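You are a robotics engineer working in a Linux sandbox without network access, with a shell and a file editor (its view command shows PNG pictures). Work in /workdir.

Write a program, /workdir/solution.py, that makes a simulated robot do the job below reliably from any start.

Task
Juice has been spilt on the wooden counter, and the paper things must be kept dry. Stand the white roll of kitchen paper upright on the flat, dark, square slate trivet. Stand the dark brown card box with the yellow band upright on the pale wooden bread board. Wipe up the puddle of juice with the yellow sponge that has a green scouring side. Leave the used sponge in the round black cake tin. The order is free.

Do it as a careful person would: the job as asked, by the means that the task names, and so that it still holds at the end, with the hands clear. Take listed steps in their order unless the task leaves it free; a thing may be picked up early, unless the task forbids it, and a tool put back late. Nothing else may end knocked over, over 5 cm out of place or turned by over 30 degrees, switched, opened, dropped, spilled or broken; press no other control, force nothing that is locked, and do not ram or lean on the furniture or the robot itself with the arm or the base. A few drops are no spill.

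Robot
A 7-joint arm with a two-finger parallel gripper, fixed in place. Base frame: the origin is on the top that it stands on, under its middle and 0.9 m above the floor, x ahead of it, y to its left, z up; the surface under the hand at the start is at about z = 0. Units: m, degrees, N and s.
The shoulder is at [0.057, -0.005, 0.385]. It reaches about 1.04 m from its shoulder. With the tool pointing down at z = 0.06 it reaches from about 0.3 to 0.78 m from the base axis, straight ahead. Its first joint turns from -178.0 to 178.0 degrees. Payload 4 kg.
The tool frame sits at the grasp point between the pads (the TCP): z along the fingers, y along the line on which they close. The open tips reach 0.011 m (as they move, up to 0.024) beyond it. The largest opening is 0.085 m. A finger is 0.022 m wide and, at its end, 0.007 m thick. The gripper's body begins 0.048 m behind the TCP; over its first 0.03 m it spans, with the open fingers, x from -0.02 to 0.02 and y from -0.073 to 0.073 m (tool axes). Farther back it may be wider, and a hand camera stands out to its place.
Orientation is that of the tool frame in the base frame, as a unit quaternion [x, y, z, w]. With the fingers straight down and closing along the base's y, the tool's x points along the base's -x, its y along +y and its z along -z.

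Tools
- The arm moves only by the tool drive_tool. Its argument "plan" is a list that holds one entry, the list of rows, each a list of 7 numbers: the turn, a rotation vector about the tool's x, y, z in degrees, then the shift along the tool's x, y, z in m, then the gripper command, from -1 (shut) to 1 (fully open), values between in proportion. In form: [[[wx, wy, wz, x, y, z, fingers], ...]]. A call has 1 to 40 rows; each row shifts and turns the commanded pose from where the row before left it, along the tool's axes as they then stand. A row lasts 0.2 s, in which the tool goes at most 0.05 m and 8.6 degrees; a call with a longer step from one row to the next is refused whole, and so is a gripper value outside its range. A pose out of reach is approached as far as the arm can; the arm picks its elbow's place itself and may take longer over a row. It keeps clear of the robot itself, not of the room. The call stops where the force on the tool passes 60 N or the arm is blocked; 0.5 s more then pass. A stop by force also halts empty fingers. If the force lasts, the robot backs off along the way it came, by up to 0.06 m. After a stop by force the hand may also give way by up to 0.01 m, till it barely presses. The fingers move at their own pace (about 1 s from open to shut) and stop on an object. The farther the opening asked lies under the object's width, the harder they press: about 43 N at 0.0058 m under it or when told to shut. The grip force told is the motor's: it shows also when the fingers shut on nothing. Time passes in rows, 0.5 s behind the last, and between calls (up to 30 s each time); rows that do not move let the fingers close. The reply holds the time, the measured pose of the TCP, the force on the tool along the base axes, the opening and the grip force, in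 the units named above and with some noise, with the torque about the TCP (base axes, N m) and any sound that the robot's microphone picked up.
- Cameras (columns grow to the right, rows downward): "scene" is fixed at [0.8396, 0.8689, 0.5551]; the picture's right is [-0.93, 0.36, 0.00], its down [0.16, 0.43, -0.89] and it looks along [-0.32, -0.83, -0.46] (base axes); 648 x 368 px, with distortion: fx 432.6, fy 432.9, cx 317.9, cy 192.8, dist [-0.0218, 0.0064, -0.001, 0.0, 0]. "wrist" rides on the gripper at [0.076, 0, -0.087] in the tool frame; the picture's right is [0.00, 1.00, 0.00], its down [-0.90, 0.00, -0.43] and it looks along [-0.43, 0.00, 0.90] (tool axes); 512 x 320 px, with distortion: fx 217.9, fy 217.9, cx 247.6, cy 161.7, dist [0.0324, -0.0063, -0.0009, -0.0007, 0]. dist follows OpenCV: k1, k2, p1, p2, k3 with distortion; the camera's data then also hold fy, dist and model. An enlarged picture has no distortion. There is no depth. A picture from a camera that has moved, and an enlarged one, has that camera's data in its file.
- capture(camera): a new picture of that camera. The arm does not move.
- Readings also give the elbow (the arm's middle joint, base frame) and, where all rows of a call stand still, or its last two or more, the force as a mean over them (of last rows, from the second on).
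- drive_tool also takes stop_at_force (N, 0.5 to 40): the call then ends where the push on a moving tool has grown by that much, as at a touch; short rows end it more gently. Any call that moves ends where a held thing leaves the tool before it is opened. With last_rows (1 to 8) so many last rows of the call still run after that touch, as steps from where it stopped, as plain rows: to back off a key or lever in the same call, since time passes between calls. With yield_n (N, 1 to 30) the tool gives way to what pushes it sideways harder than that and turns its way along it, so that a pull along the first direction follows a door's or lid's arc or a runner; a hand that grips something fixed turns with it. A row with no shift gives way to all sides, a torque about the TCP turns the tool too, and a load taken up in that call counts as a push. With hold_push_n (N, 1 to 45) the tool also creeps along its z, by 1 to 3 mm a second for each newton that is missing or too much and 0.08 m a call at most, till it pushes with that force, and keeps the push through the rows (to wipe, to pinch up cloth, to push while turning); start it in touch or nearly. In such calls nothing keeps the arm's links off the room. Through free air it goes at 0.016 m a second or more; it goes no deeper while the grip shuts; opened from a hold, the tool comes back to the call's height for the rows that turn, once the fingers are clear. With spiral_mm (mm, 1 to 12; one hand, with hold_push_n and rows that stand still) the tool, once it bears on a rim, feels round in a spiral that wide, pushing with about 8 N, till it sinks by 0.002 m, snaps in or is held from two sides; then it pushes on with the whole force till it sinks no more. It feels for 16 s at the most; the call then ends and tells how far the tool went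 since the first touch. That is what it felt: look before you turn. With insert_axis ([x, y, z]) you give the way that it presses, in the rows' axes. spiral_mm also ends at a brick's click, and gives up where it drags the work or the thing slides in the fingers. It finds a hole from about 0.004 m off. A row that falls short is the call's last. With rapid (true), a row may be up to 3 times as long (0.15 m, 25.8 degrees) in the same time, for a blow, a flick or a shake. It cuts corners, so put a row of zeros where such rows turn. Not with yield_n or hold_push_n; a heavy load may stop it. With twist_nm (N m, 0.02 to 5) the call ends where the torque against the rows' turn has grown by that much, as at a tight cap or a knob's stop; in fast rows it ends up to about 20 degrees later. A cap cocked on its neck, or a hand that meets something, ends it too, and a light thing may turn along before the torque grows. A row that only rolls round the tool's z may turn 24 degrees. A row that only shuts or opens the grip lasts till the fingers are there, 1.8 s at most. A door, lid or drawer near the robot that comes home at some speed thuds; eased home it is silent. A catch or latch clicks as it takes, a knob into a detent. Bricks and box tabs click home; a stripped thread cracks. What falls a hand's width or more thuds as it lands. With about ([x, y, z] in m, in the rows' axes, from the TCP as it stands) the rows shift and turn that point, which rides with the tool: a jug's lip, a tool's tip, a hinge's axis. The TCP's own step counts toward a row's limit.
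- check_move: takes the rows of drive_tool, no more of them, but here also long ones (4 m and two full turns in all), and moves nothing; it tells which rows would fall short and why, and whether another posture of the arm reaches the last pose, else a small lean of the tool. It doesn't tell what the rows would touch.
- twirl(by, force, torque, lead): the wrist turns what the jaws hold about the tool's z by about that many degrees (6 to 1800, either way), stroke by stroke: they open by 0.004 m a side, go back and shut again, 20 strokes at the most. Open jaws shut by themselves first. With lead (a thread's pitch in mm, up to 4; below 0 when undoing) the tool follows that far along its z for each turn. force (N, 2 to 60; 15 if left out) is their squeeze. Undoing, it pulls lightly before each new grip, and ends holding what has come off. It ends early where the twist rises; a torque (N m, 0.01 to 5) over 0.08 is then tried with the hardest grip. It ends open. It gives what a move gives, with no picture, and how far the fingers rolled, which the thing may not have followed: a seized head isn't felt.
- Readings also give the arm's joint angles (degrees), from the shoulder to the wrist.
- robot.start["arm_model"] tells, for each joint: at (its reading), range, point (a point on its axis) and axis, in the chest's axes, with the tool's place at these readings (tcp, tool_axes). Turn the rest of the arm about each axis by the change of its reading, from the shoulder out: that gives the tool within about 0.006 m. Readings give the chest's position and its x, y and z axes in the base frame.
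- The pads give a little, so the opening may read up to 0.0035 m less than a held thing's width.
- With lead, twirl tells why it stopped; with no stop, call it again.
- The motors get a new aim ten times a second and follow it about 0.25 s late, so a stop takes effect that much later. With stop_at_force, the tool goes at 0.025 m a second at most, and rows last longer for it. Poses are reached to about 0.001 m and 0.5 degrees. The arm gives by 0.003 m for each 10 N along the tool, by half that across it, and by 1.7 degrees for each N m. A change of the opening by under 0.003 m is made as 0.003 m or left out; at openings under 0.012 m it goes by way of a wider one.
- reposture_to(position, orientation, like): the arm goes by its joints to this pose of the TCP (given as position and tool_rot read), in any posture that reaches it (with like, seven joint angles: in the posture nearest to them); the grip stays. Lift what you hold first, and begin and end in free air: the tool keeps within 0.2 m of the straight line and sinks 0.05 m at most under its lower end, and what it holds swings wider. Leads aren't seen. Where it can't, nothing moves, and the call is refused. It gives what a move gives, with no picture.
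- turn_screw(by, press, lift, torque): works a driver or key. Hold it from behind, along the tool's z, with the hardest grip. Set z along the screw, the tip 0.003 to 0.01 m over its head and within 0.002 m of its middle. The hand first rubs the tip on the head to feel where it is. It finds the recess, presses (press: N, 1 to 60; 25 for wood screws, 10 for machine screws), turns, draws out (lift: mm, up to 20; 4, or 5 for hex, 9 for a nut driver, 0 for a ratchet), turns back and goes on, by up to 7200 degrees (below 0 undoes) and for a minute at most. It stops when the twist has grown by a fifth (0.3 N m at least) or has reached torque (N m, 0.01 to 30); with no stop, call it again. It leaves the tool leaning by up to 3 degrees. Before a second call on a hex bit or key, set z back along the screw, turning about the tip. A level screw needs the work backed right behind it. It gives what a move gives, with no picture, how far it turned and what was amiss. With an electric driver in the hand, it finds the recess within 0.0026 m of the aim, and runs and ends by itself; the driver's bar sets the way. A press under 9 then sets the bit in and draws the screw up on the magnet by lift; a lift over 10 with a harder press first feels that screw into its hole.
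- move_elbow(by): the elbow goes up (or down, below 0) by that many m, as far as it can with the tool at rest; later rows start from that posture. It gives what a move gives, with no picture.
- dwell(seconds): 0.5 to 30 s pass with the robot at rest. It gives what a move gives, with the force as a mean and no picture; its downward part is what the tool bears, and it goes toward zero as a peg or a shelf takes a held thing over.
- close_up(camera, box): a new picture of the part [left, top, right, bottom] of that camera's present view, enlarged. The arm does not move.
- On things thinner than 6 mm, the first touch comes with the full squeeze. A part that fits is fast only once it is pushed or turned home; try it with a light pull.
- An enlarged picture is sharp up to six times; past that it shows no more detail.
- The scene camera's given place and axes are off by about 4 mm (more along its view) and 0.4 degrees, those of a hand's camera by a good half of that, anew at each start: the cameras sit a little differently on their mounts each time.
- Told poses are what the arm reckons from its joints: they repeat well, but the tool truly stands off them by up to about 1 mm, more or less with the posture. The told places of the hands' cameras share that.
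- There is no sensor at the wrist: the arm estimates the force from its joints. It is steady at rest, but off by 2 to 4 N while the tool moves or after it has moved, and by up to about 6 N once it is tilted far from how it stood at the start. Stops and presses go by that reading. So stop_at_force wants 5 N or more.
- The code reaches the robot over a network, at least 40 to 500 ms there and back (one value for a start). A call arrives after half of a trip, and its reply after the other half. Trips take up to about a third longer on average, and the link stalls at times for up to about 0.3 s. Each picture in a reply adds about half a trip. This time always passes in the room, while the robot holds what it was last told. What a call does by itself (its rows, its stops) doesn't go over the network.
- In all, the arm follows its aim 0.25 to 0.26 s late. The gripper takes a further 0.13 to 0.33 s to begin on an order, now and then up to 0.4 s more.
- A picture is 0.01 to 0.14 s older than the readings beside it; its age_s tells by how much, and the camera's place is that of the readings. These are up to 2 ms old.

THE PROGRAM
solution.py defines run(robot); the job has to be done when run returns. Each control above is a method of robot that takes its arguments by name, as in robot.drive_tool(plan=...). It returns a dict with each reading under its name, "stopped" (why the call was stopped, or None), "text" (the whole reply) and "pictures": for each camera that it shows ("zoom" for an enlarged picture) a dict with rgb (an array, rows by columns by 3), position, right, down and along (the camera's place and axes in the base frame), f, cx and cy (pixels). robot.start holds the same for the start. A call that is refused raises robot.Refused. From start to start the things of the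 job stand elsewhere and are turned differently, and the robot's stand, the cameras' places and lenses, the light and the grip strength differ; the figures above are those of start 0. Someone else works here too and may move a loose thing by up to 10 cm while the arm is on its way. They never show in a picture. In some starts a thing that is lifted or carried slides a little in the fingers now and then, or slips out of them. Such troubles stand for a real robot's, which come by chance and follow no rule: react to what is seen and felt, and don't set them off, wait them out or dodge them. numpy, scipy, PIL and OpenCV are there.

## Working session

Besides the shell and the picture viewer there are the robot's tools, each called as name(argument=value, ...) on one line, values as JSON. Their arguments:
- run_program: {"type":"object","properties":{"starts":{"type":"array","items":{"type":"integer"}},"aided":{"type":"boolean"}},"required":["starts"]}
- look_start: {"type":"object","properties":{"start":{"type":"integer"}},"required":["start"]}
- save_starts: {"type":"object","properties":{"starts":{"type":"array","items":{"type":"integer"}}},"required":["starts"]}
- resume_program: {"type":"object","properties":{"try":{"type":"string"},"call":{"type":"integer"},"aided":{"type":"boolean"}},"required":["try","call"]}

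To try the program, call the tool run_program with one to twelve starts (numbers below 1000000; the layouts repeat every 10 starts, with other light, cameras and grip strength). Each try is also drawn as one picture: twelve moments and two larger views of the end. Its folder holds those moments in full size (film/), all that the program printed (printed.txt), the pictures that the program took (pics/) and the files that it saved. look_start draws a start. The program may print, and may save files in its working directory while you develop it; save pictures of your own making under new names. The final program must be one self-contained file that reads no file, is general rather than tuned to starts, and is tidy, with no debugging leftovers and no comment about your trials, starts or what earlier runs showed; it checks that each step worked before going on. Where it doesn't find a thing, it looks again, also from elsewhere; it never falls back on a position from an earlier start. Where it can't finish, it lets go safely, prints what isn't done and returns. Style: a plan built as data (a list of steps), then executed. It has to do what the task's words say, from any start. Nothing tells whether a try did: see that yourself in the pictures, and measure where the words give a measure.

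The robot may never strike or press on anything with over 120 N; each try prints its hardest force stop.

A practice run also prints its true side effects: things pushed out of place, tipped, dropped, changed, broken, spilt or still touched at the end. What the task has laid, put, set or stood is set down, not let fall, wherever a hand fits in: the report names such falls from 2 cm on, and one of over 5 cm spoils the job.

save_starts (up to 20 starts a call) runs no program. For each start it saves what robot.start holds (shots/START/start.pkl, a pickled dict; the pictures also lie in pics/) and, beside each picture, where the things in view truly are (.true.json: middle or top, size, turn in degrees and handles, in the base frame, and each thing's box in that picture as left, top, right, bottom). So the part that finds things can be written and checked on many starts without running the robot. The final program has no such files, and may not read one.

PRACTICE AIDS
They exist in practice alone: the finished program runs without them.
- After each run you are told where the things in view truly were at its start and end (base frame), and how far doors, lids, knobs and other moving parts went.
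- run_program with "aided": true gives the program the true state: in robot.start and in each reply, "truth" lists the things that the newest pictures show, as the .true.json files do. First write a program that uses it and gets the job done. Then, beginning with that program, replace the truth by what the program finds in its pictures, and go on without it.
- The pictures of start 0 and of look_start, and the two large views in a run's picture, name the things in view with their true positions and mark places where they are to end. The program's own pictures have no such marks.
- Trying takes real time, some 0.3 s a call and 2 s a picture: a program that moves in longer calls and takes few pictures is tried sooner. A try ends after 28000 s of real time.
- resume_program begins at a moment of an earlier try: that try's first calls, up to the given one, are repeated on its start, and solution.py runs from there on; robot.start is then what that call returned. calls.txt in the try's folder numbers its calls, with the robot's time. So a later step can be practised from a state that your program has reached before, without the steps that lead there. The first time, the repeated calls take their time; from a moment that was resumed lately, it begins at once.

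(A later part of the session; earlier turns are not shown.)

```bash
cd /workdir && ls . dev runs && wc -l dev/src.py && sed -n 1,420p dev/src.py
```

```text
.:
dev
pics
runs
shots
solution.py
start0

dev:
a.png
b.png
build.sh
col.py
fake.py
kin.py
m2.py
m3.py
m_scene_0.png
m_scene_10.png
m_wrist_0.png
m_wrist_10.png
mj.py
mont.py
mv.py
simple.py
src.py
t1.py
t2.py
t3.py
tab.py
tail.py
truth.py
util.py
vt.py
wall.py

runs:
002_start0
003_start0
003_start5
003_start7
003_start8
003_start9
004_start0
005_start0
006_start0
007_start0
008_start0
009_start0
011_start6
012_start0
012_start1
012_start2
012_start3
012_start4
012_start5
012_start7
012_start8
012_start9
1106 dev/src.py
"""Stand the paper things in dry places, wipe up the juice and leave the sponge in the cake tin.

Units are metres and degrees. A pose of the tool is (x, y, z, yaw, tilt): at tilt 0 the fingers
point down, the hand camera is on the side that yaw points to and the fingers close across it;
a positive tilt swings the fingertips toward that side.
"""
from dataclasses import dataclass, replace
from itertools import product
from typing import Callable, NamedTuple

import cv2
import numpy as np
from scipy import ndimage
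from scipy.spatial import cKDTree
from scipy.spatial.transform import Rotation


class Trouble(Exception):
    """Something did not go as planned."""


class NoWay(Trouble):
    """No clear and reachable way was found; nothing has moved."""


# ---------------------------------------------------------------- geometry

def heading(yaw):
    return np.stack([np.cos(np.radians(yaw)), np.sin(np.radians(yaw))], axis=-1)


def bearing(vectors):
    return np.degrees(np.arctan2(vectors[..., 1], vectors[..., 0]))


def turned(vectors, yaw):
    cos, sin = np.cos(np.radians(yaw)), np.sin(np.radians(yaw))
    x, y = vectors[..., 0], vectors[..., 1]
    return np.stack([cos * x - sin * y, sin * x + cos * y], axis=-1)


def at_height(points, z):
    return np.concatenate([points, np.broadcast_to(z, points.shape[:-1])[..., None]], axis=-1)


def nearest_angle(angle, reference, period=360.0):
    return angle + period * np.round((reference - angle) / period)


def grid(*axes):
    return np.stack(np.meshgrid(*axes, indexing='ij'), axis=-1)


def attitude(poses):
    yaw, tilt = poses[..., 3], poses[..., 4]
    return Rotation.from_euler('ZYX', np.stack([yaw, -tilt, np.full_like(yaw, 180.0)], -1), degrees=True)


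def carried(poses, points):
    """Base-frame places of tool-frame points at each of the poses."""
    return poses[:, None, :3] + points @ attitude(poses).as_matrix().transpose(0, 2, 1)


def raised(pose, by):
    return pose + [0, 0, by, 0, 0]


def backed_off(pose, by):
    return pose - np.r_[attitude(pose).apply([0, 0, by]), 0, 0]


def subdivide(waypoints, shift, turn):
    """Poses along the waypoints, at most the given shift and turn apart."""
    poses = [waypoints[0]]
    for a, b in zip(waypoints, waypoints[1:]):
        count = max(np.linalg.norm(b[:3] - a[:3]) / shift, np.linalg.norm(b[3:] - a[3:]) / turn)
        poses.extend(np.linspace(a, b, int(np.ceil(count - 1e-6)) + 1)[1:])
    return np.array(poses)


def prism_distance(sideways, upward):
    """Signed distance to a prism, from the signed distances to its outline and to its span of heights."""
    outside = np.hypot(np.maximum(sideways, 0), np.maximum(upward, 0))
    return outside + np.minimum(np.maximum(sideways, upward), 0)


@dataclass(frozen=True)
class Prism:
    """An upright block, cylinder or tub; x, y, z is the middle of its foot and its length lies along yaw."""
    length: float
    width: float
    height: float
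    round: bool = False
    hollow: bool = False
    x: float = 0.0
    y: float = 0.0
    z: float = 0.0
    yaw: float = 0.0

    @property
    def xy(self):
        return np.array([self.x, self.y])

    @property
    def top(self):
        return self.z + self.height

    @property
    def floor(self):
        """The height at which another thing stands on or in this one."""
        return self.z + 0.004 if self.hollow else self.top

    def at(self, xy, yaw, z=None):
        return replace(self, x=xy[0], y=xy[1], yaw=yaw, z=self.z if z is None else z)

    def outline(self, count):
        """Points round the outline and their outward normals, in the prism's own axes."""
        if self.round:
            normals = heading(np.arange(count) * 360.0 / count)
            return normals * self.length / 2, normals
        points, normals = [], []
        for side, (depth, span) in enumerate([(self.length, self.width), (self.width, self.length)] * 2):
            share = max(3, round(count / 2 * span / (self.length + self.width)))
            along = ((np.arange(share) + 0.5) / share - 0.5) * span
            points.append(turned(np.c_[np.full(share, depth / 2), along], 90 * side))
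            normals.append(np.tile(heading(90 * side), (share, 1)))
        return np.vstack(points), np.vstack(normals)

    def skin(self, grow=0.0):
        """Base-frame points on the sides, corners included."""
        points, normals = self.outline(20)
        points = points + grow * normals
        if not self.round:
            corners = grid([-1, 1], [-1, 1]).reshape(-1, 2) * [self.length / 2 + grow, self.width / 2 + grow]
            points = np.vstack([points, corners])
        points = self.xy + turned(points, self.yaw)
        return np.vstack([at_height(points, z) for z in np.linspace(self.z, self.top, 2 + int(self.height / 0.06))])

    def sideways(self, points):
        """Signed distance of points from the outline, seen from above."""
        local = turned(points[..., :2] - self.xy, -self.yaw)
        if self.round:
            return np.linalg.norm(local, axis=-1) - self.length / 2
        return prism_distance(np.abs(local[..., 0]) - self.length / 2, np.abs(local[..., 1]) - self.width / 2)

    def distance(self, points):
        sideways, z = self.sideways(points), points[..., 2]
        return prism_distance(np.abs(sideways) if self.hollow else sideways, np.maximum(self.z - z, z - self.top))


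@dataclass(frozen=True)
class Counter:
    """The counter runs along a wall; normal points from the wall into the room."""
    normal: np.ndarray
    wall: float
    edge: float

    def from_wall(self, points):
        return points[..., :2] @ self.normal - self.wall

    def point(self, along, out):
        """The place that lies so far along the counter from the arm's axis and so far out from the wall."""
        forward = turned(self.normal, -90 * np.sign(self.normal[1]))
        return ARM_AXIS + np.multiply.outer(along, forward) + np.multiply.outer(out - self.from_wall(ARM_AXIS), self.normal)

    def cells(self, size):
        along, out = np.moveaxis(grid(np.arange(-0.05, 1.3, size), np.arange(0, self.edge - self.wall, size)), -1, 0)
        return self.point(along, out)


# ---------------------------------------------------------------- the robot

ARM_AXIS = np.array([0.06, 0.0])
SHOULDER = np.array([0.06, 0.0, 0.385])
WRIST = np.array([[0.0, 0.0, -0.3095]])
WRIST_REACH = (0.262, 0.725)
UPPER_ARM, FOREARM = 0.4208, 0.3143
EASY_JOINTS = np.radians([[-110, 110], [2, 120], [-45, 45], [12, 142], [-65, 65], [-112, 112], [-160, 160]])
FULL_OPENING = 0.085
LINK_RADIUS = 0.055
STAND = (Prism(0.212, 0.348, 0.10, x=0.016, y=0.039),
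         Prism(0.18, 0.18, 0.06, round=True, x=0.06),
         Prism(0.11, 0.11, 0.44, round=True, x=0.06),
         Prism(0.07, 0.07, 1.2, round=True, x=-0.055, y=0.168))


def hand_balls(opening):
    """Balls (x, y, z, radius) in the tool frame that cover the fingers, the gripper and its cameras."""
    half = opening / 2
    side = np.array([[0, half + 0.003, 0.008, 0.012], [0, half + 0.004, -0.012, 0.012],
                     [0, half + 0.012, -0.035, 0.018], [0, 0.6 * half + 0.025, -0.062, 0.024],
                     [0.06, 0.02, -0.16, 0.03]])
    middle = [[0, 0, -0.085, 0.04], [0, 0, -0.12, 0.042], [0, 0, -0.16, 0.047], [0, 0, -0.21, 0.047],
              [0, 0, -0.26, 0.05], [0, 0, -0.31, 0.06], [0.076, 0, -0.097, 0.026], [0.05, 0, -0.12, 0.025]]
    return np.vstack([side, side * [1, -1, 1, 1], middle])


def finger_hulls(opening):
    """Tool-frame corners of convex pieces that cover what the hand camera sees of the gripper."""
    half = opening / 2
    tip = 0.027 - 0.17 * opening
    pad = grid([-0.013, 0.013], [half - 0.003, half + 0.01], [tip - 0.042, tip]).reshape(-1, 3)
    link = np.vstack([grid([-0.016, 0.016], [half - 0.003, half + 0.026], [tip - 0.036]).reshape(-1, 3),
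                      grid([-0.022, 0.022], [0.01, 0.075], [-0.062]).reshape(-1, 3)])
    return [pad, link, pad * [1, -1, 1], link * [1, -1, 1], grid([-0.03, 0.03], [-0.04, 0.04], [-0.052]).reshape(-1, 3)]


def strain(poses):
    """How far each pose lies outside what the arm reaches with its upper arm leaning forward; 0 inside."""
    wrists = carried(poses, WRIST)[:, 0] - SHOULDER
    span = np.linalg.norm(wrists, axis=1)
    from_elbow = np.hypot(np.hypot(wrists[:, 0], wrists[:, 1]) - 0.045, np.minimum(wrists[:, 2] - UPPER_ARM, 0))
    twist = np.abs(poses[:, 3] - bearing(wrists))
    return np.max([0 * span, WRIST_REACH[0] - span, span - WRIST_REACH[1], FOREARM - from_elbow, (twist - 158) / 500], axis=0)


class Arm:
    """Drives the robot and foresees what its joints will do."""

    def __init__(self, robot):
        self.robot, self.state = robot, robot.start
        model, chest, axes = self.state['arm_model'], np.array(self.state['chest position']), np.array(self.state['chest axes'])
        self.zero = np.radians(model['at'])
        self.points, self.axes = chest + np.array(model['point']) @ axes, np.array(model['axis']) @ axes
        self.tcp, self.tool_axes = chest + np.array(model['tcp']) @ axes, (np.array(model['tool_axes']) @ axes).T
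        self.aim = FULL_OPENING
        self.yaw = 0.0

    @property
    def joints(self):
        return np.radians(self.state['joint angles'])

    @property
    def opening(self):
        return self.state['opening']

    @property
    def pose(self):
        yaw, pitch, _ = Rotation.from_quat(self.state['tool_rot']).as_euler('ZYX', degrees=True)
        return np.r_[self.state['position'], nearest_angle(yaw, self.yaw), -pitch]

    def forward(self, joints):
        """Points on the joints, their axes, and the tool's place and axes."""
        rotation, shift, points, axes = np.eye(3), np.zeros(3), [], []
        turns = Rotation.from_rotvec(self.axes * (joints - self.zero)[:, None]).as_matrix()
        for turn, point, axis in zip(turns, self.points, self.axes):
            points.append(rotation @ point + shift)
            axes.append(rotation @ axis)
            shift, rotation = shift + rotation @ (point - turn @ point), rotation @ turn
        return np.array(points), np.array(axes), rotation @ self.tcp + shift, rotation @ self.tool_axes

    def inverse(self, joints, pose):
        """The joint angles for a pose, by damped least squares from the given ones, or None."""
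        wanted = attitude(pose).as_matrix()
        for _ in range(40):
            points, axes, tcp, tool_axes = self.forward(joints)
            error = np.r_[pose[:3] - tcp, 0.3 * Rotation.from_matrix(wanted @ tool_axes.T).as_rotvec()]
            if np.abs(error).max() < 5e-4:
                return joints
            jacobian = np.vstack([np.cross(axes, tcp - points).T, 0.3 * axes.T])
            joints = joints + jacobian.T @ np.linalg.solve(jacobian @ jacobian.T + 4e-4 * np.eye(6), error)
        return None

    def rehearse(self, joints, poses):
        """The last joint angles and points on the links as the tool follows the poses; None, None if that is not easy."""
        low, high = np.minimum(EASY_JOINTS[:, 0], joints - 0.05), np.maximum(EASY_JOINTS[:, 1], joints + 0.05)
        links = []
        for pose in poses:
            following = self.inverse(joints, pose)
            if following is None or np.any((following < low) | (following > high) | (np.abs(following - joints) > 0.3)):
                return None, None
            joints = following
            points = self.forward(joints)[0]
            links += [np.linspace(points[2], points[3], 4), np.linspace(points[3], points[5], 6)]
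        return joints, np.vstack(links)

    def paced(self, poses, turn):
        """The poses, with more put between them where a joint would turn by more than so many degrees in a row."""
        joints, paced = self.joints, [poses[0]]
        for pose in poses[1:]:
            following = self.inverse(joints, pose)
            following = joints if following is None else following
            count = np.clip(np.ceil(np.degrees(np.abs(following - joints)[:6].max()) / turn), 1, 6)
            paced.extend(np.linspace(paced[-1], pose, int(count) + 1)[1:])
            joints = following
        return np.array(paced)

    def drive(self, rows, **options):
        for first in range(0, len(rows), 40):
            self.state = self.robot.drive_tool(plan=[rows[first:first + 40]], **options)
            if self.state['stopped']:
                break
        return self.state['stopped']

    def move(self, waypoints, step=0.04, turn=8.0, **options):
        """Follows the waypoints; returns why the arm stopped on the way, or None."""
        poses = self.paced(subdivide([self.pose, *waypoints], step, turn), 0.75 * turn)
        frames = [Rotation.from_quat(self.state['tool_rot']), *attitude(poses[1:])]
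        rows = [[*(old.inv() * new).as_rotvec(degrees=True).tolist(), *old.inv().apply(shift).tolist(), self.fingers()]
                for old, new, shift in zip(frames, frames[1:], np.diff(poses[:, :3], axis=0))]
        stopped = self.drive(rows, **options)
        self.yaw = bearing(self.pose[:2] - ARM_AXIS) + np.degrees(self.joints[6]) if stopped else poses[-1, 3]
        return stopped

    def go(self, waypoints, step=0.04, turn=8.0, **options):
        """Like move, but the arm has to arrive; a small miss is made good once the arm has come to rest."""
        def miss():
            return np.linalg.norm(self.pose[:3] - waypoints[-1][:3])

        stopped = self.move(waypoints, step, turn, **options)
        if not stopped and 0.004 < miss() < 0.03:
            self.grip(self.aim)
            stopped = self.move(waypoints[-1:], 0.005, turn, **options)
        if stopped or miss() > 0.008:
            raise Trouble(f'the hand did not arrive: {stopped or "out of reach"}')

    def fingers(self):
        return 2 * self.aim / FULL_OPENING - 1

    def grip(self, opening):
        self.aim = opening
        self.drive([[0, 0, 0, 0, 0, 0, self.fingers()]] * 2)

    def straighten(self, pose):
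        """Goes to a pose in free air with the elbow up and the arm in one upright plane."""
        azimuth = bearing(pose[:2] - ARM_AXIS)
        like = self.inverse(np.radians([azimuth, 15, 0, 85, 0, 80, pose[3] - azimuth]), pose)
        if like is None:
            raise NoWay('no upright posture reaches that pose')
        self.state = self.robot.reposture_to(position=pose[:3].tolist(), orientation=attitude(pose).as_quat().tolist(),
                                             like=np.degrees(like).tolist())
        self.yaw = pose[3]
        if self.state['stopped']:
            raise Trouble(f'the arm did not take up its posture: {self.state["stopped"]}')

    def photograph(self):
        return self.robot.capture(camera='wrist')['pictures']['wrist']


# ---------------------------------------------------------------- seeing

def ramp(values, zero, one):
    return np.clip((values - zero) / (one - zero), 0, 1)


class View:
    """A picture as log brightness, redness and yellowness, with NaN where the hand hides the scene."""

    def __init__(self, picture, hulls=()):
        self.camera = picture
        logs = np.log(cv2.GaussianBlur(picture['rgb'].astype(np.float32), (0, 0), 0.9) + 4)
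        self.colour = np.dstack([logs.mean(-1), logs[..., 0] - logs[..., 1], logs[..., 1] - logs[..., 2]])
        self.colour[self.covered(hulls)] = np.nan

    def project(self, points, clamp=False):
        """Pixels of base-frame points; far outside the view they are NaN, or with clamp only rough."""
        camera = self.camera
        offsets = points - camera['position']
        depth = np.maximum(offsets @ camera['along'], 1e-3)
        x, y = offsets @ camera['right'] / depth, offsets @ camera['down'] / depth
        k1, k2, p1, p2, k3 = camera['dist']
        r2 = x * x + y * y
        r2 = np.where(r2 < 2.6, r2, 0.0 if clamp else np.nan)
        gain = 1 + r2 * (k1 + r2 * (k2 + r2 * k3))
        if not clamp:
            x, y = x + 2 * p1 * x * y + p2 * (r2 + 2 * x * x), y + p1 * (r2 + 2 * y * y) + 2 * p2 * x * y
        return np.stack([camera['f'] * gain * x + camera['cx'], camera['fy'] * gain * y + camera['cy']], axis=-1)

    def covered(self, hulls):
        """The pixels that the convex hulls of some sets of points cover."""
        mask = np.zeros(self.camera['rgb'].shape[:2], np.uint8)
        for points in hulls:
            points = points[(points - self.camera['position']) @ self.camera['along'] > 0.005]
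            if len(points) > 2:
                cv2.fillConvexPoly(mask, cv2.convexHull(self.project(points, clamp=True).round().astype(np.int32)), 1)
        return mask > 0

    def sample(self, layer, points):
        pixels = np.nan_to_num(self.project(points), nan=-9.0)
        return ndimage.map_coordinates(layer, [pixels[..., 1], pixels[..., 0]], order=1, cval=np.nan)

    def colours_at(self, points):
        return np.stack([self.sample(self.colour[..., channel], points) for channel in range(3)])

    def layer(self, tint, wood, hidden, margin=0.006):
        """How much each pixel has a tint, judged against the colour of the wood; NaN behind the hidden prisms."""
        layer = tint(*np.moveaxis(self.colour - wood, -1, 0))
        layer[self.covered([prism.skin(margin) for prism in hidden])] = np.nan
        return layer


def greyish(light, red, yellow):
    return ramp(red + yellow, -0.12, -0.32)


def dark(light, red, yellow):
    return greyish(light, red, yellow) * ramp(light, 0.5, 0.2) * ramp(red, -0.6, -0.45)


def brown_or_yellow(light, red, yellow):
    return np.maximum(greyish(light, red, yellow) * ramp(light, 0.3, -0.05) * ramp(red, -0.6, -0.45), ramp(yellow, 0.4, 0.7))


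def white(light, red, yellow):
    return ramp(red + yellow, -0.25, -0.45) * ramp(light, 0.1, 0.6)


def pale(light, red, yellow):
    return ramp(light, 0.25, 0.55) * ramp(red, -0.03, -0.09)


def green(light, red, yellow):
    return ramp(red, -0.4, -0.7)


def wooden(light, red, yellow):
    return ramp(red + yellow, -0.35, -0.15) * ramp(red, -0.3, -0.15)


def orange(light, red, yellow):
```

```bash
cd /workdir && sed -n 420,800p dev/src.py
```

```text
def orange(light, red, yellow):
    return np.where((red > -0.1) & (yellow > -0.2) & (np.abs(light) < 0.7), red + yellow + 0.25 * light, np.nan)


def is_wood(light, red, yellow):
    return (red + yellow > 0.55) & (light > 3.3) & (red > 0.72 * yellow)


def find_counter(views):
    """Fits the two parallel lines that part the pale wall, the wood and the tiled floor."""
    step = 0.01
    points = grid(np.arange(-0.2, 1.2, step), np.arange(-1.1, 1.1, step)).reshape(-1, 2)
    points = points[np.linalg.norm(points, axis=1) < 1.15]
    wood, wall, floor = np.zeros((3, len(points)))
    for view in views:
        light, red, yellow = view.colours_at(at_height(points, 0.0))
        wood += is_wood(light, red, yellow)
        wall += (red + yellow < 0.45) & (light > 4.2)
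        floor += (red + yellow > 0.55) & (light > 3.3) & (red > 0) & (red < 0.62 * yellow)
    lines = np.arange(-1.2, 1.2, step)
    fits = []
    for normal in heading(np.arange(0, 360, 1.0)):
        strips = np.searchsorted(lines, points @ normal)
        behind = np.cumsum(np.bincount(strips, wall - 3 * wood - 3 * floor, len(lines)))
        ahead = -np.cumsum(np.bincount(strips, floor - wood, len(lines))) + (floor - wood).sum()
        back = np.argmax(np.where((lines > -0.7) & (lines < -0.15), behind, -np.inf))
        front = np.argmax(np.where((lines > 0.1) & (lines < 0.7), ahead, -np.inf))
        fits.append((behind[back] + ahead[front], Counter(normal, lines[back], lines[front])))
    return max(fits, key=lambda fit: fit[0])[1]


class Kind(NamedTuple):
    """What a thing looks like."""
    shape: Prism
    tint: Callable
    taper: float = 0.0      # how far its foot lies inside its top; a large one where only the top has the tint
    hole: float = 0.0       # the width of a round hole in its top
    farthest: float = 0.85  # how far from the arm's axis it is looked for


KINDS = {
    'roll': Kind(Prism(0.11, 0.11, 0.27, round=True), white, hole=0.04),
    'box': Kind(Prism(0.115, 0.045, 0.16), brown_or_yellow),
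    'tin': Kind(Prism(0.21, 0.21, 0.075, round=True, hollow=True), dark, taper=0.015),
    'sponge': Kind(Prism(0.09, 0.06, 0.032), green, taper=1.0),
    'board': Kind(Prism(0.30, 0.15, 0.014), pale, taper=1.0, farthest=1.15),
    'trivet': Kind(Prism(0.17, 0.17, 0.008), dark, taper=1.0),
}
SUPPORTS = ('tin', 'board', 'trivet')


class Matcher:
    """Finds a thing by how well its silhouette parts its tint from the surroundings in some views."""

    def __init__(self, kind, views, wood, hidden):
        self.kind = kind
        self.layers = [(view, view.layer(kind.tint, wood, hidden)) for view in views]
        self.expected = 1.0

    def contrasts(self, places, foot, gaps, count):
        """For each place (x, y, yaw) and each point of the silhouette: the mean contrast across it, and whether it is in view."""
        shape = self.kind.shape
        points, normals = shape.outline(count)
        tapers = np.full(len(points), self.kind.taper)
        if self.kind.hole:
            points, normals = np.vstack([points, normals * self.kind.hole / 2]), np.vstack([normals, -normals])
            tapers = np.r_[tapers, np.ones(count)]
        points, normals = places[:, None, :2] + turned(points, places[:, 2:]), turned(normals, places[:, 2:])
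        total, seen = 0.0, 0
        for view, layer in self.layers:
            eye = view.camera['position']
            outward = ((points - eye[:2]) * normals).sum(-1)
            by_top = outward * (eye[2] - foot) > (outward - tapers) * (eye[2] - foot - shape.height)
            edge, z = points - (tapers * ~by_top)[..., None] * normals, foot + shape.height * by_top
            for gap in gaps:
                contrast = view.sample(layer, at_height(edge - gap * normals, z)) - view.sample(layer, at_height(edge + gap * normals, z))
                total, seen = total + np.nan_to_num(contrast), seen + np.isfinite(contrast)
        return total / np.maximum(seen, 1), seen > 0

    def share_in_view(self, thing):
        return self.contrasts(np.array([[*thing.xy, thing.yaw]]), thing.z, (0.008,), 32)[1].mean()

    def rate(self, places, foot, gaps, count):
        """The mean contrast; where less than the expected share of the silhouette is in view, the rest counts as none."""
        contrast, seen = self.contrasts(places, foot, gaps, count)
        return contrast.mean(-1) / np.maximum(seen.mean(-1), self.expected)

    def refine(self, place, foot):
        moves = grid([0, -1, 1], [0, -1, 1], [0] if self.kind.shape.round else [0, -1, 1]).reshape(-1, 3)
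        for size in (0.006, 0.003, 0.0015, 0.0007):
            for _ in range(8):
                places = place + moves * [size, size, np.degrees(2 * size / self.kind.shape.length)]
                best = np.argmax(self.rate(places, foot, (0.002, 0.005, 0.009), 48))
                place = places[best]
                if best == 0:
                    break
        return place

    def search(self, spots, foot_at):
        """The score of the best fit that starts from one of the spots, and that fit."""
        shape = self.kind.shape
        if not shape.round:
            middles = [view.sample(layer, at_height(spots, shape.height)) for view, layer in self.layers]
            spots = spots[~(np.array(middles) < 0.2).all(0)]
        yaws = [0.0] if shape.round else np.arange(0, 90 if shape.length == shape.width else 180, 10.0)
        places = np.vstack([at_height(spots, yaw) for yaw in yaws])
        scores = self.rate(places, 0.0, (0.012,), 20)
        fits = [(0.0, None)]
        while len(places) and len(fits) <= 3:
            seed = places[np.argmax(scores)]
            place = self.refine(seed, foot_at(seed[:2]))
            foot = foot_at(place[:2])
            fits.append((self.rate(place[None], foot, (0.008,), 32)[0], shape.at(place[:2], place[2], foot)))
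            apart = np.linalg.norm(places[:, :2] - seed[:2], axis=1) > 0.04
            places, scores = places[apart], scores[apart]
        return max(fits, key=lambda fit: fit[0])


class World:
    """What is known of the counter and of all that is on it."""
    GOOD_FIT = 0.45
    JUICE_CELL = 0.003
    CLUTTER_HEIGHT = 0.21
    CLUTTER_OVERHANG = 0.03

    def __init__(self, views):
        self.counter = find_counter(views)
        self.cells, self.fine_cells = self.counter.cells(0.01), self.counter.cells(self.JUICE_CELL)
        colours = np.hstack([view.colours_at(at_height(self.cells.reshape(-1, 2), 0.0)) for view in views])
        self.wood = np.median(colours[:, is_wood(*colours)], axis=1)
        self.things = {}
        self.clutter = cKDTree(np.zeros((0, 2)))
        self.spill = None
        self.wet = np.zeros(self.fine_cells.shape[:2], bool)

    @property
    def juice(self):
        return self.fine_cells[self.wet]

    def thing(self, name):
        if name not in self.things:
            raise Trouble(f'the {name} is not to be seen standing anywhere')
        return self.things[name]

    def foot_at(self, xy):
        """The height of what a thing at that place stands on."""
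        return max([thing.floor for name, thing in self.things.items() if name in SUPPORTS and thing.sideways(xy) < 0], default=0.0)

    def locate(self, name, views, everywhere):
        """Follows a thing near its last place, and may search the whole counter for it; False if it has gone."""
        kind, last = KINDS[name], self.things.get(name)
        taller = [thing for thing in self.things.values() if thing.height > kind.shape.height and not thing.hollow]
        matcher = Matcher(kind, views, self.wood, [*taller, STAND[0]])
        areas = []
        if last and matcher.share_in_view(last) > 0.25:
            areas.append((last.xy, 0.13, matcher.share_in_view(last)))
        if everywhere:
            areas.append((ARM_AXIS, kind.farthest, 0.85))
        for middle, radius, matcher.expected in areas:
            spots = self.cells[np.linalg.norm(self.cells - middle, axis=-1) < radius]
            for thing in taller:
                spots = spots[(thing.sideways(spots) > 0.01) | (name in SUPPORTS)]
            score, found = matcher.search(spots, (lambda xy: 0.0) if name in SUPPORTS else self.foot_at)
            debug('locate', name, score, found, matcher.expected)
            if score > self.GOOD_FIT:
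                self.things[name] = found
                return True
        if everywhere:
            self.things.pop(name, None)
        return not areas

    def overhead(self, views, tint, cells, margin):
        """A tint at points of the bare counter, one map for each view."""
        hidden = [*self.things.values(), *STAND[:2]]
        return np.array([view.sample(view.layer(tint, self.wood, hidden, margin), at_height(cells, 0.0)) for view in views])

    def map_clutter(self, views):
        """Whatever hides a broad patch of wood from every view and is not a known thing is an obstacle."""
        maps = self.overhead(views, wooden, self.cells, 0.006)
        patches = np.isfinite(maps).any(0) & ~(maps > 0.5).any(0)
        self.clutter = cKDTree(self.cells[ndimage.binary_opening(patches, np.ones((5, 5)))])

    def map_juice(self, views):
        """Juice is more orange than the wood round it. Where no view shows the counter, the old map stands."""
        maps = self.overhead(views, orange, self.fine_cells, 0.012)
        for layer in maps:
            known = np.isfinite(layer)
            levels = np.where(known, layer, np.median(layer[known]) if known.any() else 0.0)
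            layer -= (cv2.medianBlur(np.clip(levels * 200 + 128, 0, 255).astype(np.uint8), 75) - 128.0) / 200
        seen = np.isfinite(maps).sum(0)
        excess = np.nansum(maps, 0) / np.maximum(seen, 1)
        wet = ndimage.binary_opening(excess > 0.13, np.ones((3, 3)))
        debug('juice', excess, wet)
        labels, count = ndimage.label(wet)
        if self.spill is None:
            sure = (seen > 1) & (np.linalg.norm(self.fine_cells - ARM_AXIS, axis=-1) < 0.85)
            weights = ndimage.sum(excess * sure, labels, range(1, count + 1)) * self.JUICE_CELL ** 2
            if count == 0 or weights.max() < 2e-4:
                return
            self.spill = labels == 1 + np.argmax(weights)
        wet &= np.isin(labels, labels[ndimage.binary_dilation(self.spill, iterations=2)])
        self.wet = np.where(seen > 0, wet, self.wet)

    def distance(self, points, ignore=()):
        """How far points are from the wall, the robot's stand, the clutter and the things."""
        sideways = self.clutter.query(points[..., :2], distance_upper_bound=0.2)[0] - self.CLUTTER_OVERHANG
        prisms = [*STAND, *(thing for name, thing in self.things.items() if name not in ignore)]
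        return np.min([self.counter.from_wall(points), prism_distance(sideways, points[..., 2] - self.CLUTTER_HEIGHT),
                       *(prism.distance(points) for prism in prisms)], axis=0)


# ---------------------------------------------------------------- planning

class Grip(NamedTuple):
    """Where the tool holds a thing: along its length, across it and up from its foot, and with what tilt."""
    along: float
    across: float
    up: float
    tilt: float = 0.0
    cost: float = 0.0

    def pose(self, thing):
        return np.r_[thing.xy + turned(np.array([self.along, self.across]), thing.yaw), thing.z + self.up, thing.yaw, self.tilt]


class Handling(NamedTuple):
    grips: list
    opening: float          # of the fingers as they come and go
    squeeze: float          # the opening that is asked for to hold it
    widths: tuple           # the least and the greatest opening that it shows when held
    standoff: float         # the rise that frees the fingers
    sink: float = 0.0       # how far the fingers sink as they open, so that it cannot cling to one of them
    paper: bool = True


HANDLING = {
    'roll': Handling([Grip(0, side * 0.037, 0.262) for side in (1, -1)], 0.055, 0.0, (0.022, 0.04), 0.045, sink=0.008),
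    'box': Handling([Grip(0, 0, 0.132), Grip(-0.02, 0, 0.134, 20, 0.2)]
                    + [Grip(-0.031, 0, 0.134, tilt, tilt / 100) for tilt in (35, 48)], 0.075, 0.0, (0.036, 0.05), 0.065),
    'sponge': Handling([Grip(along, 0, 0.029, tilt, abs(tilt) / 50 + abs(along) * 20)
                        for along, tilt in product((0, -0.012, 0.012), (0, -12, 12, -24, 24))],
                       0.082, 0.045, (0.035, 0.063), 0.04, paper=False),
}
CARRY_HEIGHT = 0.028
LOOK_HEIGHT = 0.035


class Load(NamedTuple):
    name: str
    grip: Grip

    def points(self, grow=0.0):
        """Tool-frame points on the held thing."""
        shape = KINDS[self.name].shape
        pose = self.grip.pose(shape)
        return attitude(pose).inv().apply(shape.skin(grow) - pose[:3])


class Option(NamedTuple):
    """Some work for the tool: the poses that it goes through once it has come to the first of them."""
    cost: float
    poses: np.ndarray
    grip: Grip = None


def reachable(options):
    """The options that the arm can reach, cheapest first."""
    options = list(options)
    if not options:
        return []
    firsts = np.cumsum([0] + [len(option.poses) for option in options[:-1]])
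    within = np.logical_and.reduceat(strain(np.vstack([option.poses for option in options])) == 0, firsts)
    return sorted((option for option, good in zip(options, within) if good), key=lambda option: option.cost)


class Planner:
    """Lists what the tool could do, and finds clear ways to it."""
    TIGHT, TRAVEL, ROOMY = 0.003, 0.018, 0.04

    def __init__(self, arm, world):
        self.arm, self.world = arm, world

    def clearance(self, poses, opening, load=None, ignore=()):
        """At each pose, the least gap between the hand or its load and anything else; for paper, juice counts too."""
        balls = hand_balls(opening)
        if load is None:
            return (self.world.distance(carried(poses, balls[:, :3]), ignore) - balls[:, 3]).min(1)
        balls = np.vstack([balls, at_height(load.points(), 0.0)])
        points = carried(poses, balls[:, :3])
        gaps = (self.world.distance(points, (*ignore, load.name)) - balls[:, 3]).min(1)
        if HANDLING[load.name].paper:
            gaps = np.minimum(gaps, cKDTree(self.world.juice).query(points[:, balls[:, 3] == 0, :2])[0].min(1) - 0.005)
        return gaps

    def ways(self, start, goal, load):
        """Waypoints that might lead from start to goal, the best first: a load stays low, an empty hand goes over things."""
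        shift = goal[:2] - start[:2]
        sideways = turned(shift / max(np.linalg.norm(shift), 1e-6), 90)
        lowest, ways = min(start[2], goal[2]), []
        heights = [lowest + rise for rise in (0, 0.02, 0.04, 0.07, 0.11, 0.16, 0.22, 0.3) if rise == 0 or lowest + rise < 0.46]
        for z, bulge, share, square in product(heights, (0, -0.05, 0.05, -0.1, 0.1, -0.17, 0.17, -0.25, 0.25), (0.5, 0, 1), (True, False)):
            first, last = (raised(end, max(0.0, z - end[2])) for end in (start, goal))
            via = np.r_[(first[:3] + last[:3]) / 2 + [*(bulge * sideways), 0], start[3:] + share * (goal[3:] - start[3:])]
            cost = abs(bulge) + 0.04 * abs(share - 0.5) + 0.15 * (not square) + (8 * z if load else abs(z - 0.33))
            ways.append((cost, np.array([start, first, via, last, goal] if square else [start, via, goal])))
        return [way for _, way in sorted(ways, key=lambda entry: entry[0])]

    def route(self, start, joints, work, opening, load):
        """Waypoints from start to the first pose of the work, and the joint angles at the end of the work; or None."""
        ends = np.array([start, work[0]])
        end_gaps, start_strain = self.clearance(ends, opening, load) - 0.003, strain(ends)[0]
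        rehearsals = 0
        for way in self.ways(*ends, load):
            poses = subdivide(way, 0.02, 7)
            near = np.linalg.norm(poses[:, None, :2] - ends[:, :2], axis=-1) < 0.05
            if (strain(poses) > near[:, 0] * (start_strain + 0.003)).any():
                continue
            if (self.clearance(poses, opening, load) < np.where(near, end_gaps, np.inf).min(1, initial=self.TRAVEL)).any():
                continue
            last, links = self.arm.rehearse(joints, subdivide([*way, *work], 0.03, 8))
            if last is not None and self.world.distance(links).min() > LINK_RADIUS + 0.01:
                return way[1:], last
            rehearsals += 1
            if rehearsals == 25:
                break
        return None

    def choose(self, options, opening, load=None, touching=(), start=None, joints=None, accept=None):
        """The best of the options to which there is a way, and that way. The work may touch the things named."""
        start, joints = (self.arm.pose, self.arm.joints) if start is None else (start, joints)
        rated = []
        for option in reachable(options)[:200]:
            gap = self.clearance(subdivide(option.poses, 0.02, 7), opening, load, touching).min()
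            if gap > self.TIGHT:
                rated.append((option.cost + 15 * max(0.0, self.ROOMY - gap), option))
        for cost, option in sorted(rated, key=lambda entry: entry[0])[:8]:
            found = self.route(start, joints, option.poses, opening, load)
            debug('choose', len(rated), cost, option.poses[-1], option.grip, None if found is None else found[0])
            if found and (accept is None or accept(option, found[1])):
                return option, found[0]
        raise NoWay('there is no clear way within reach')

    def awkwardness(self, pose):
        """The camera is best kept on the room's side, a tilted tool in line with the arm, and the elbow bent."""
        from_room = nearest_angle(pose[3], bearing(self.world.counter.normal)) - bearing(self.world.counter.normal)
        from_arm = pose[3] - bearing(pose[:2] - ARM_AXIS)
        wrist = np.r_[pose[:2], pose[2]] + WRIST[0, 2] * np.r_[heading(pose[3]) * np.sin(np.radians(pose[4])), -np.cos(np.radians(pose[4]))]
        stretch = max(0.0, np.linalg.norm(wrist - SHOULDER) - 0.70)
        return 0.001 * abs(from_room) + 0.0005 * abs(from_arm) + 0.0001 * abs(from_arm * pose[4]) + 20 * stretch

    def grasps(self, name, grips):
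        """Hover, grasp and lift, for each of the grips and each way round."""
        thing = self.world.thing(name)
        yaws = np.arange(-240, 240, 15.0) if thing.round else thing.yaw + 180.0 * np.arange(-2, 3)
        for grip, yaw in product(grips, yaws):
            pose = grip.pose(thing.at(thing.xy, yaw))
            lift = self.lift(pose, thing.z)
            poses = np.array([raised(pose, HANDLING[name].standoff + LOOK_HEIGHT), pose, lift])
            yield Option(grip.cost + self.awkwardness(pose), poses, grip)

    def lift(self, pose, foot):
        return raised(pose, CARRY_HEIGHT + max(0.0, 0.006 - foot))

    def setting(self, load, thing, cost, over=0.0):
        """Hover, set down and withdraw, so that the load comes to stand like the thing."""
        pose = load.grip.pose(thing)
        poses = [raised(pose, over + CARRY_HEIGHT - 0.004), pose, raised(pose, over + HANDLING[load.name].standoff)]
        return Option(cost + self.awkwardness(pose), np.array(poses), load.grip)

    def settings_on(self, load, name):
        """Ways to stand the load wholly on or in a support, near its middle."""
        support, shape = self.world.thing(name), KINDS[load.name].shape
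        offsets = grid(np.arange(-8, 9), np.arange(-3, 4)).reshape(-1, 2) * 0.01
        spots = support.xy + turned(offsets, support.yaw)
        for yaw in bearing(support.xy - ARM_AXIS) + np.arange(-150, 151, 15.0):
            margins = -support.sideways(spots[:, None] + shape.at((0, 0), yaw).skin()[:, :2]).max(1)
            for spot, margin in zip(spots[margins > 0.008], margins[margins > 0.008]):
                cost = 10 * np.linalg.norm(spot - support.xy) + 20 * max(0.0, 0.03 - margin)
                yield self.setting(load, shape.at(spot, yaw, support.floor), cost, over=support.top - support.floor)

    def settings_aside(self, load, near, next_grip=None):
```

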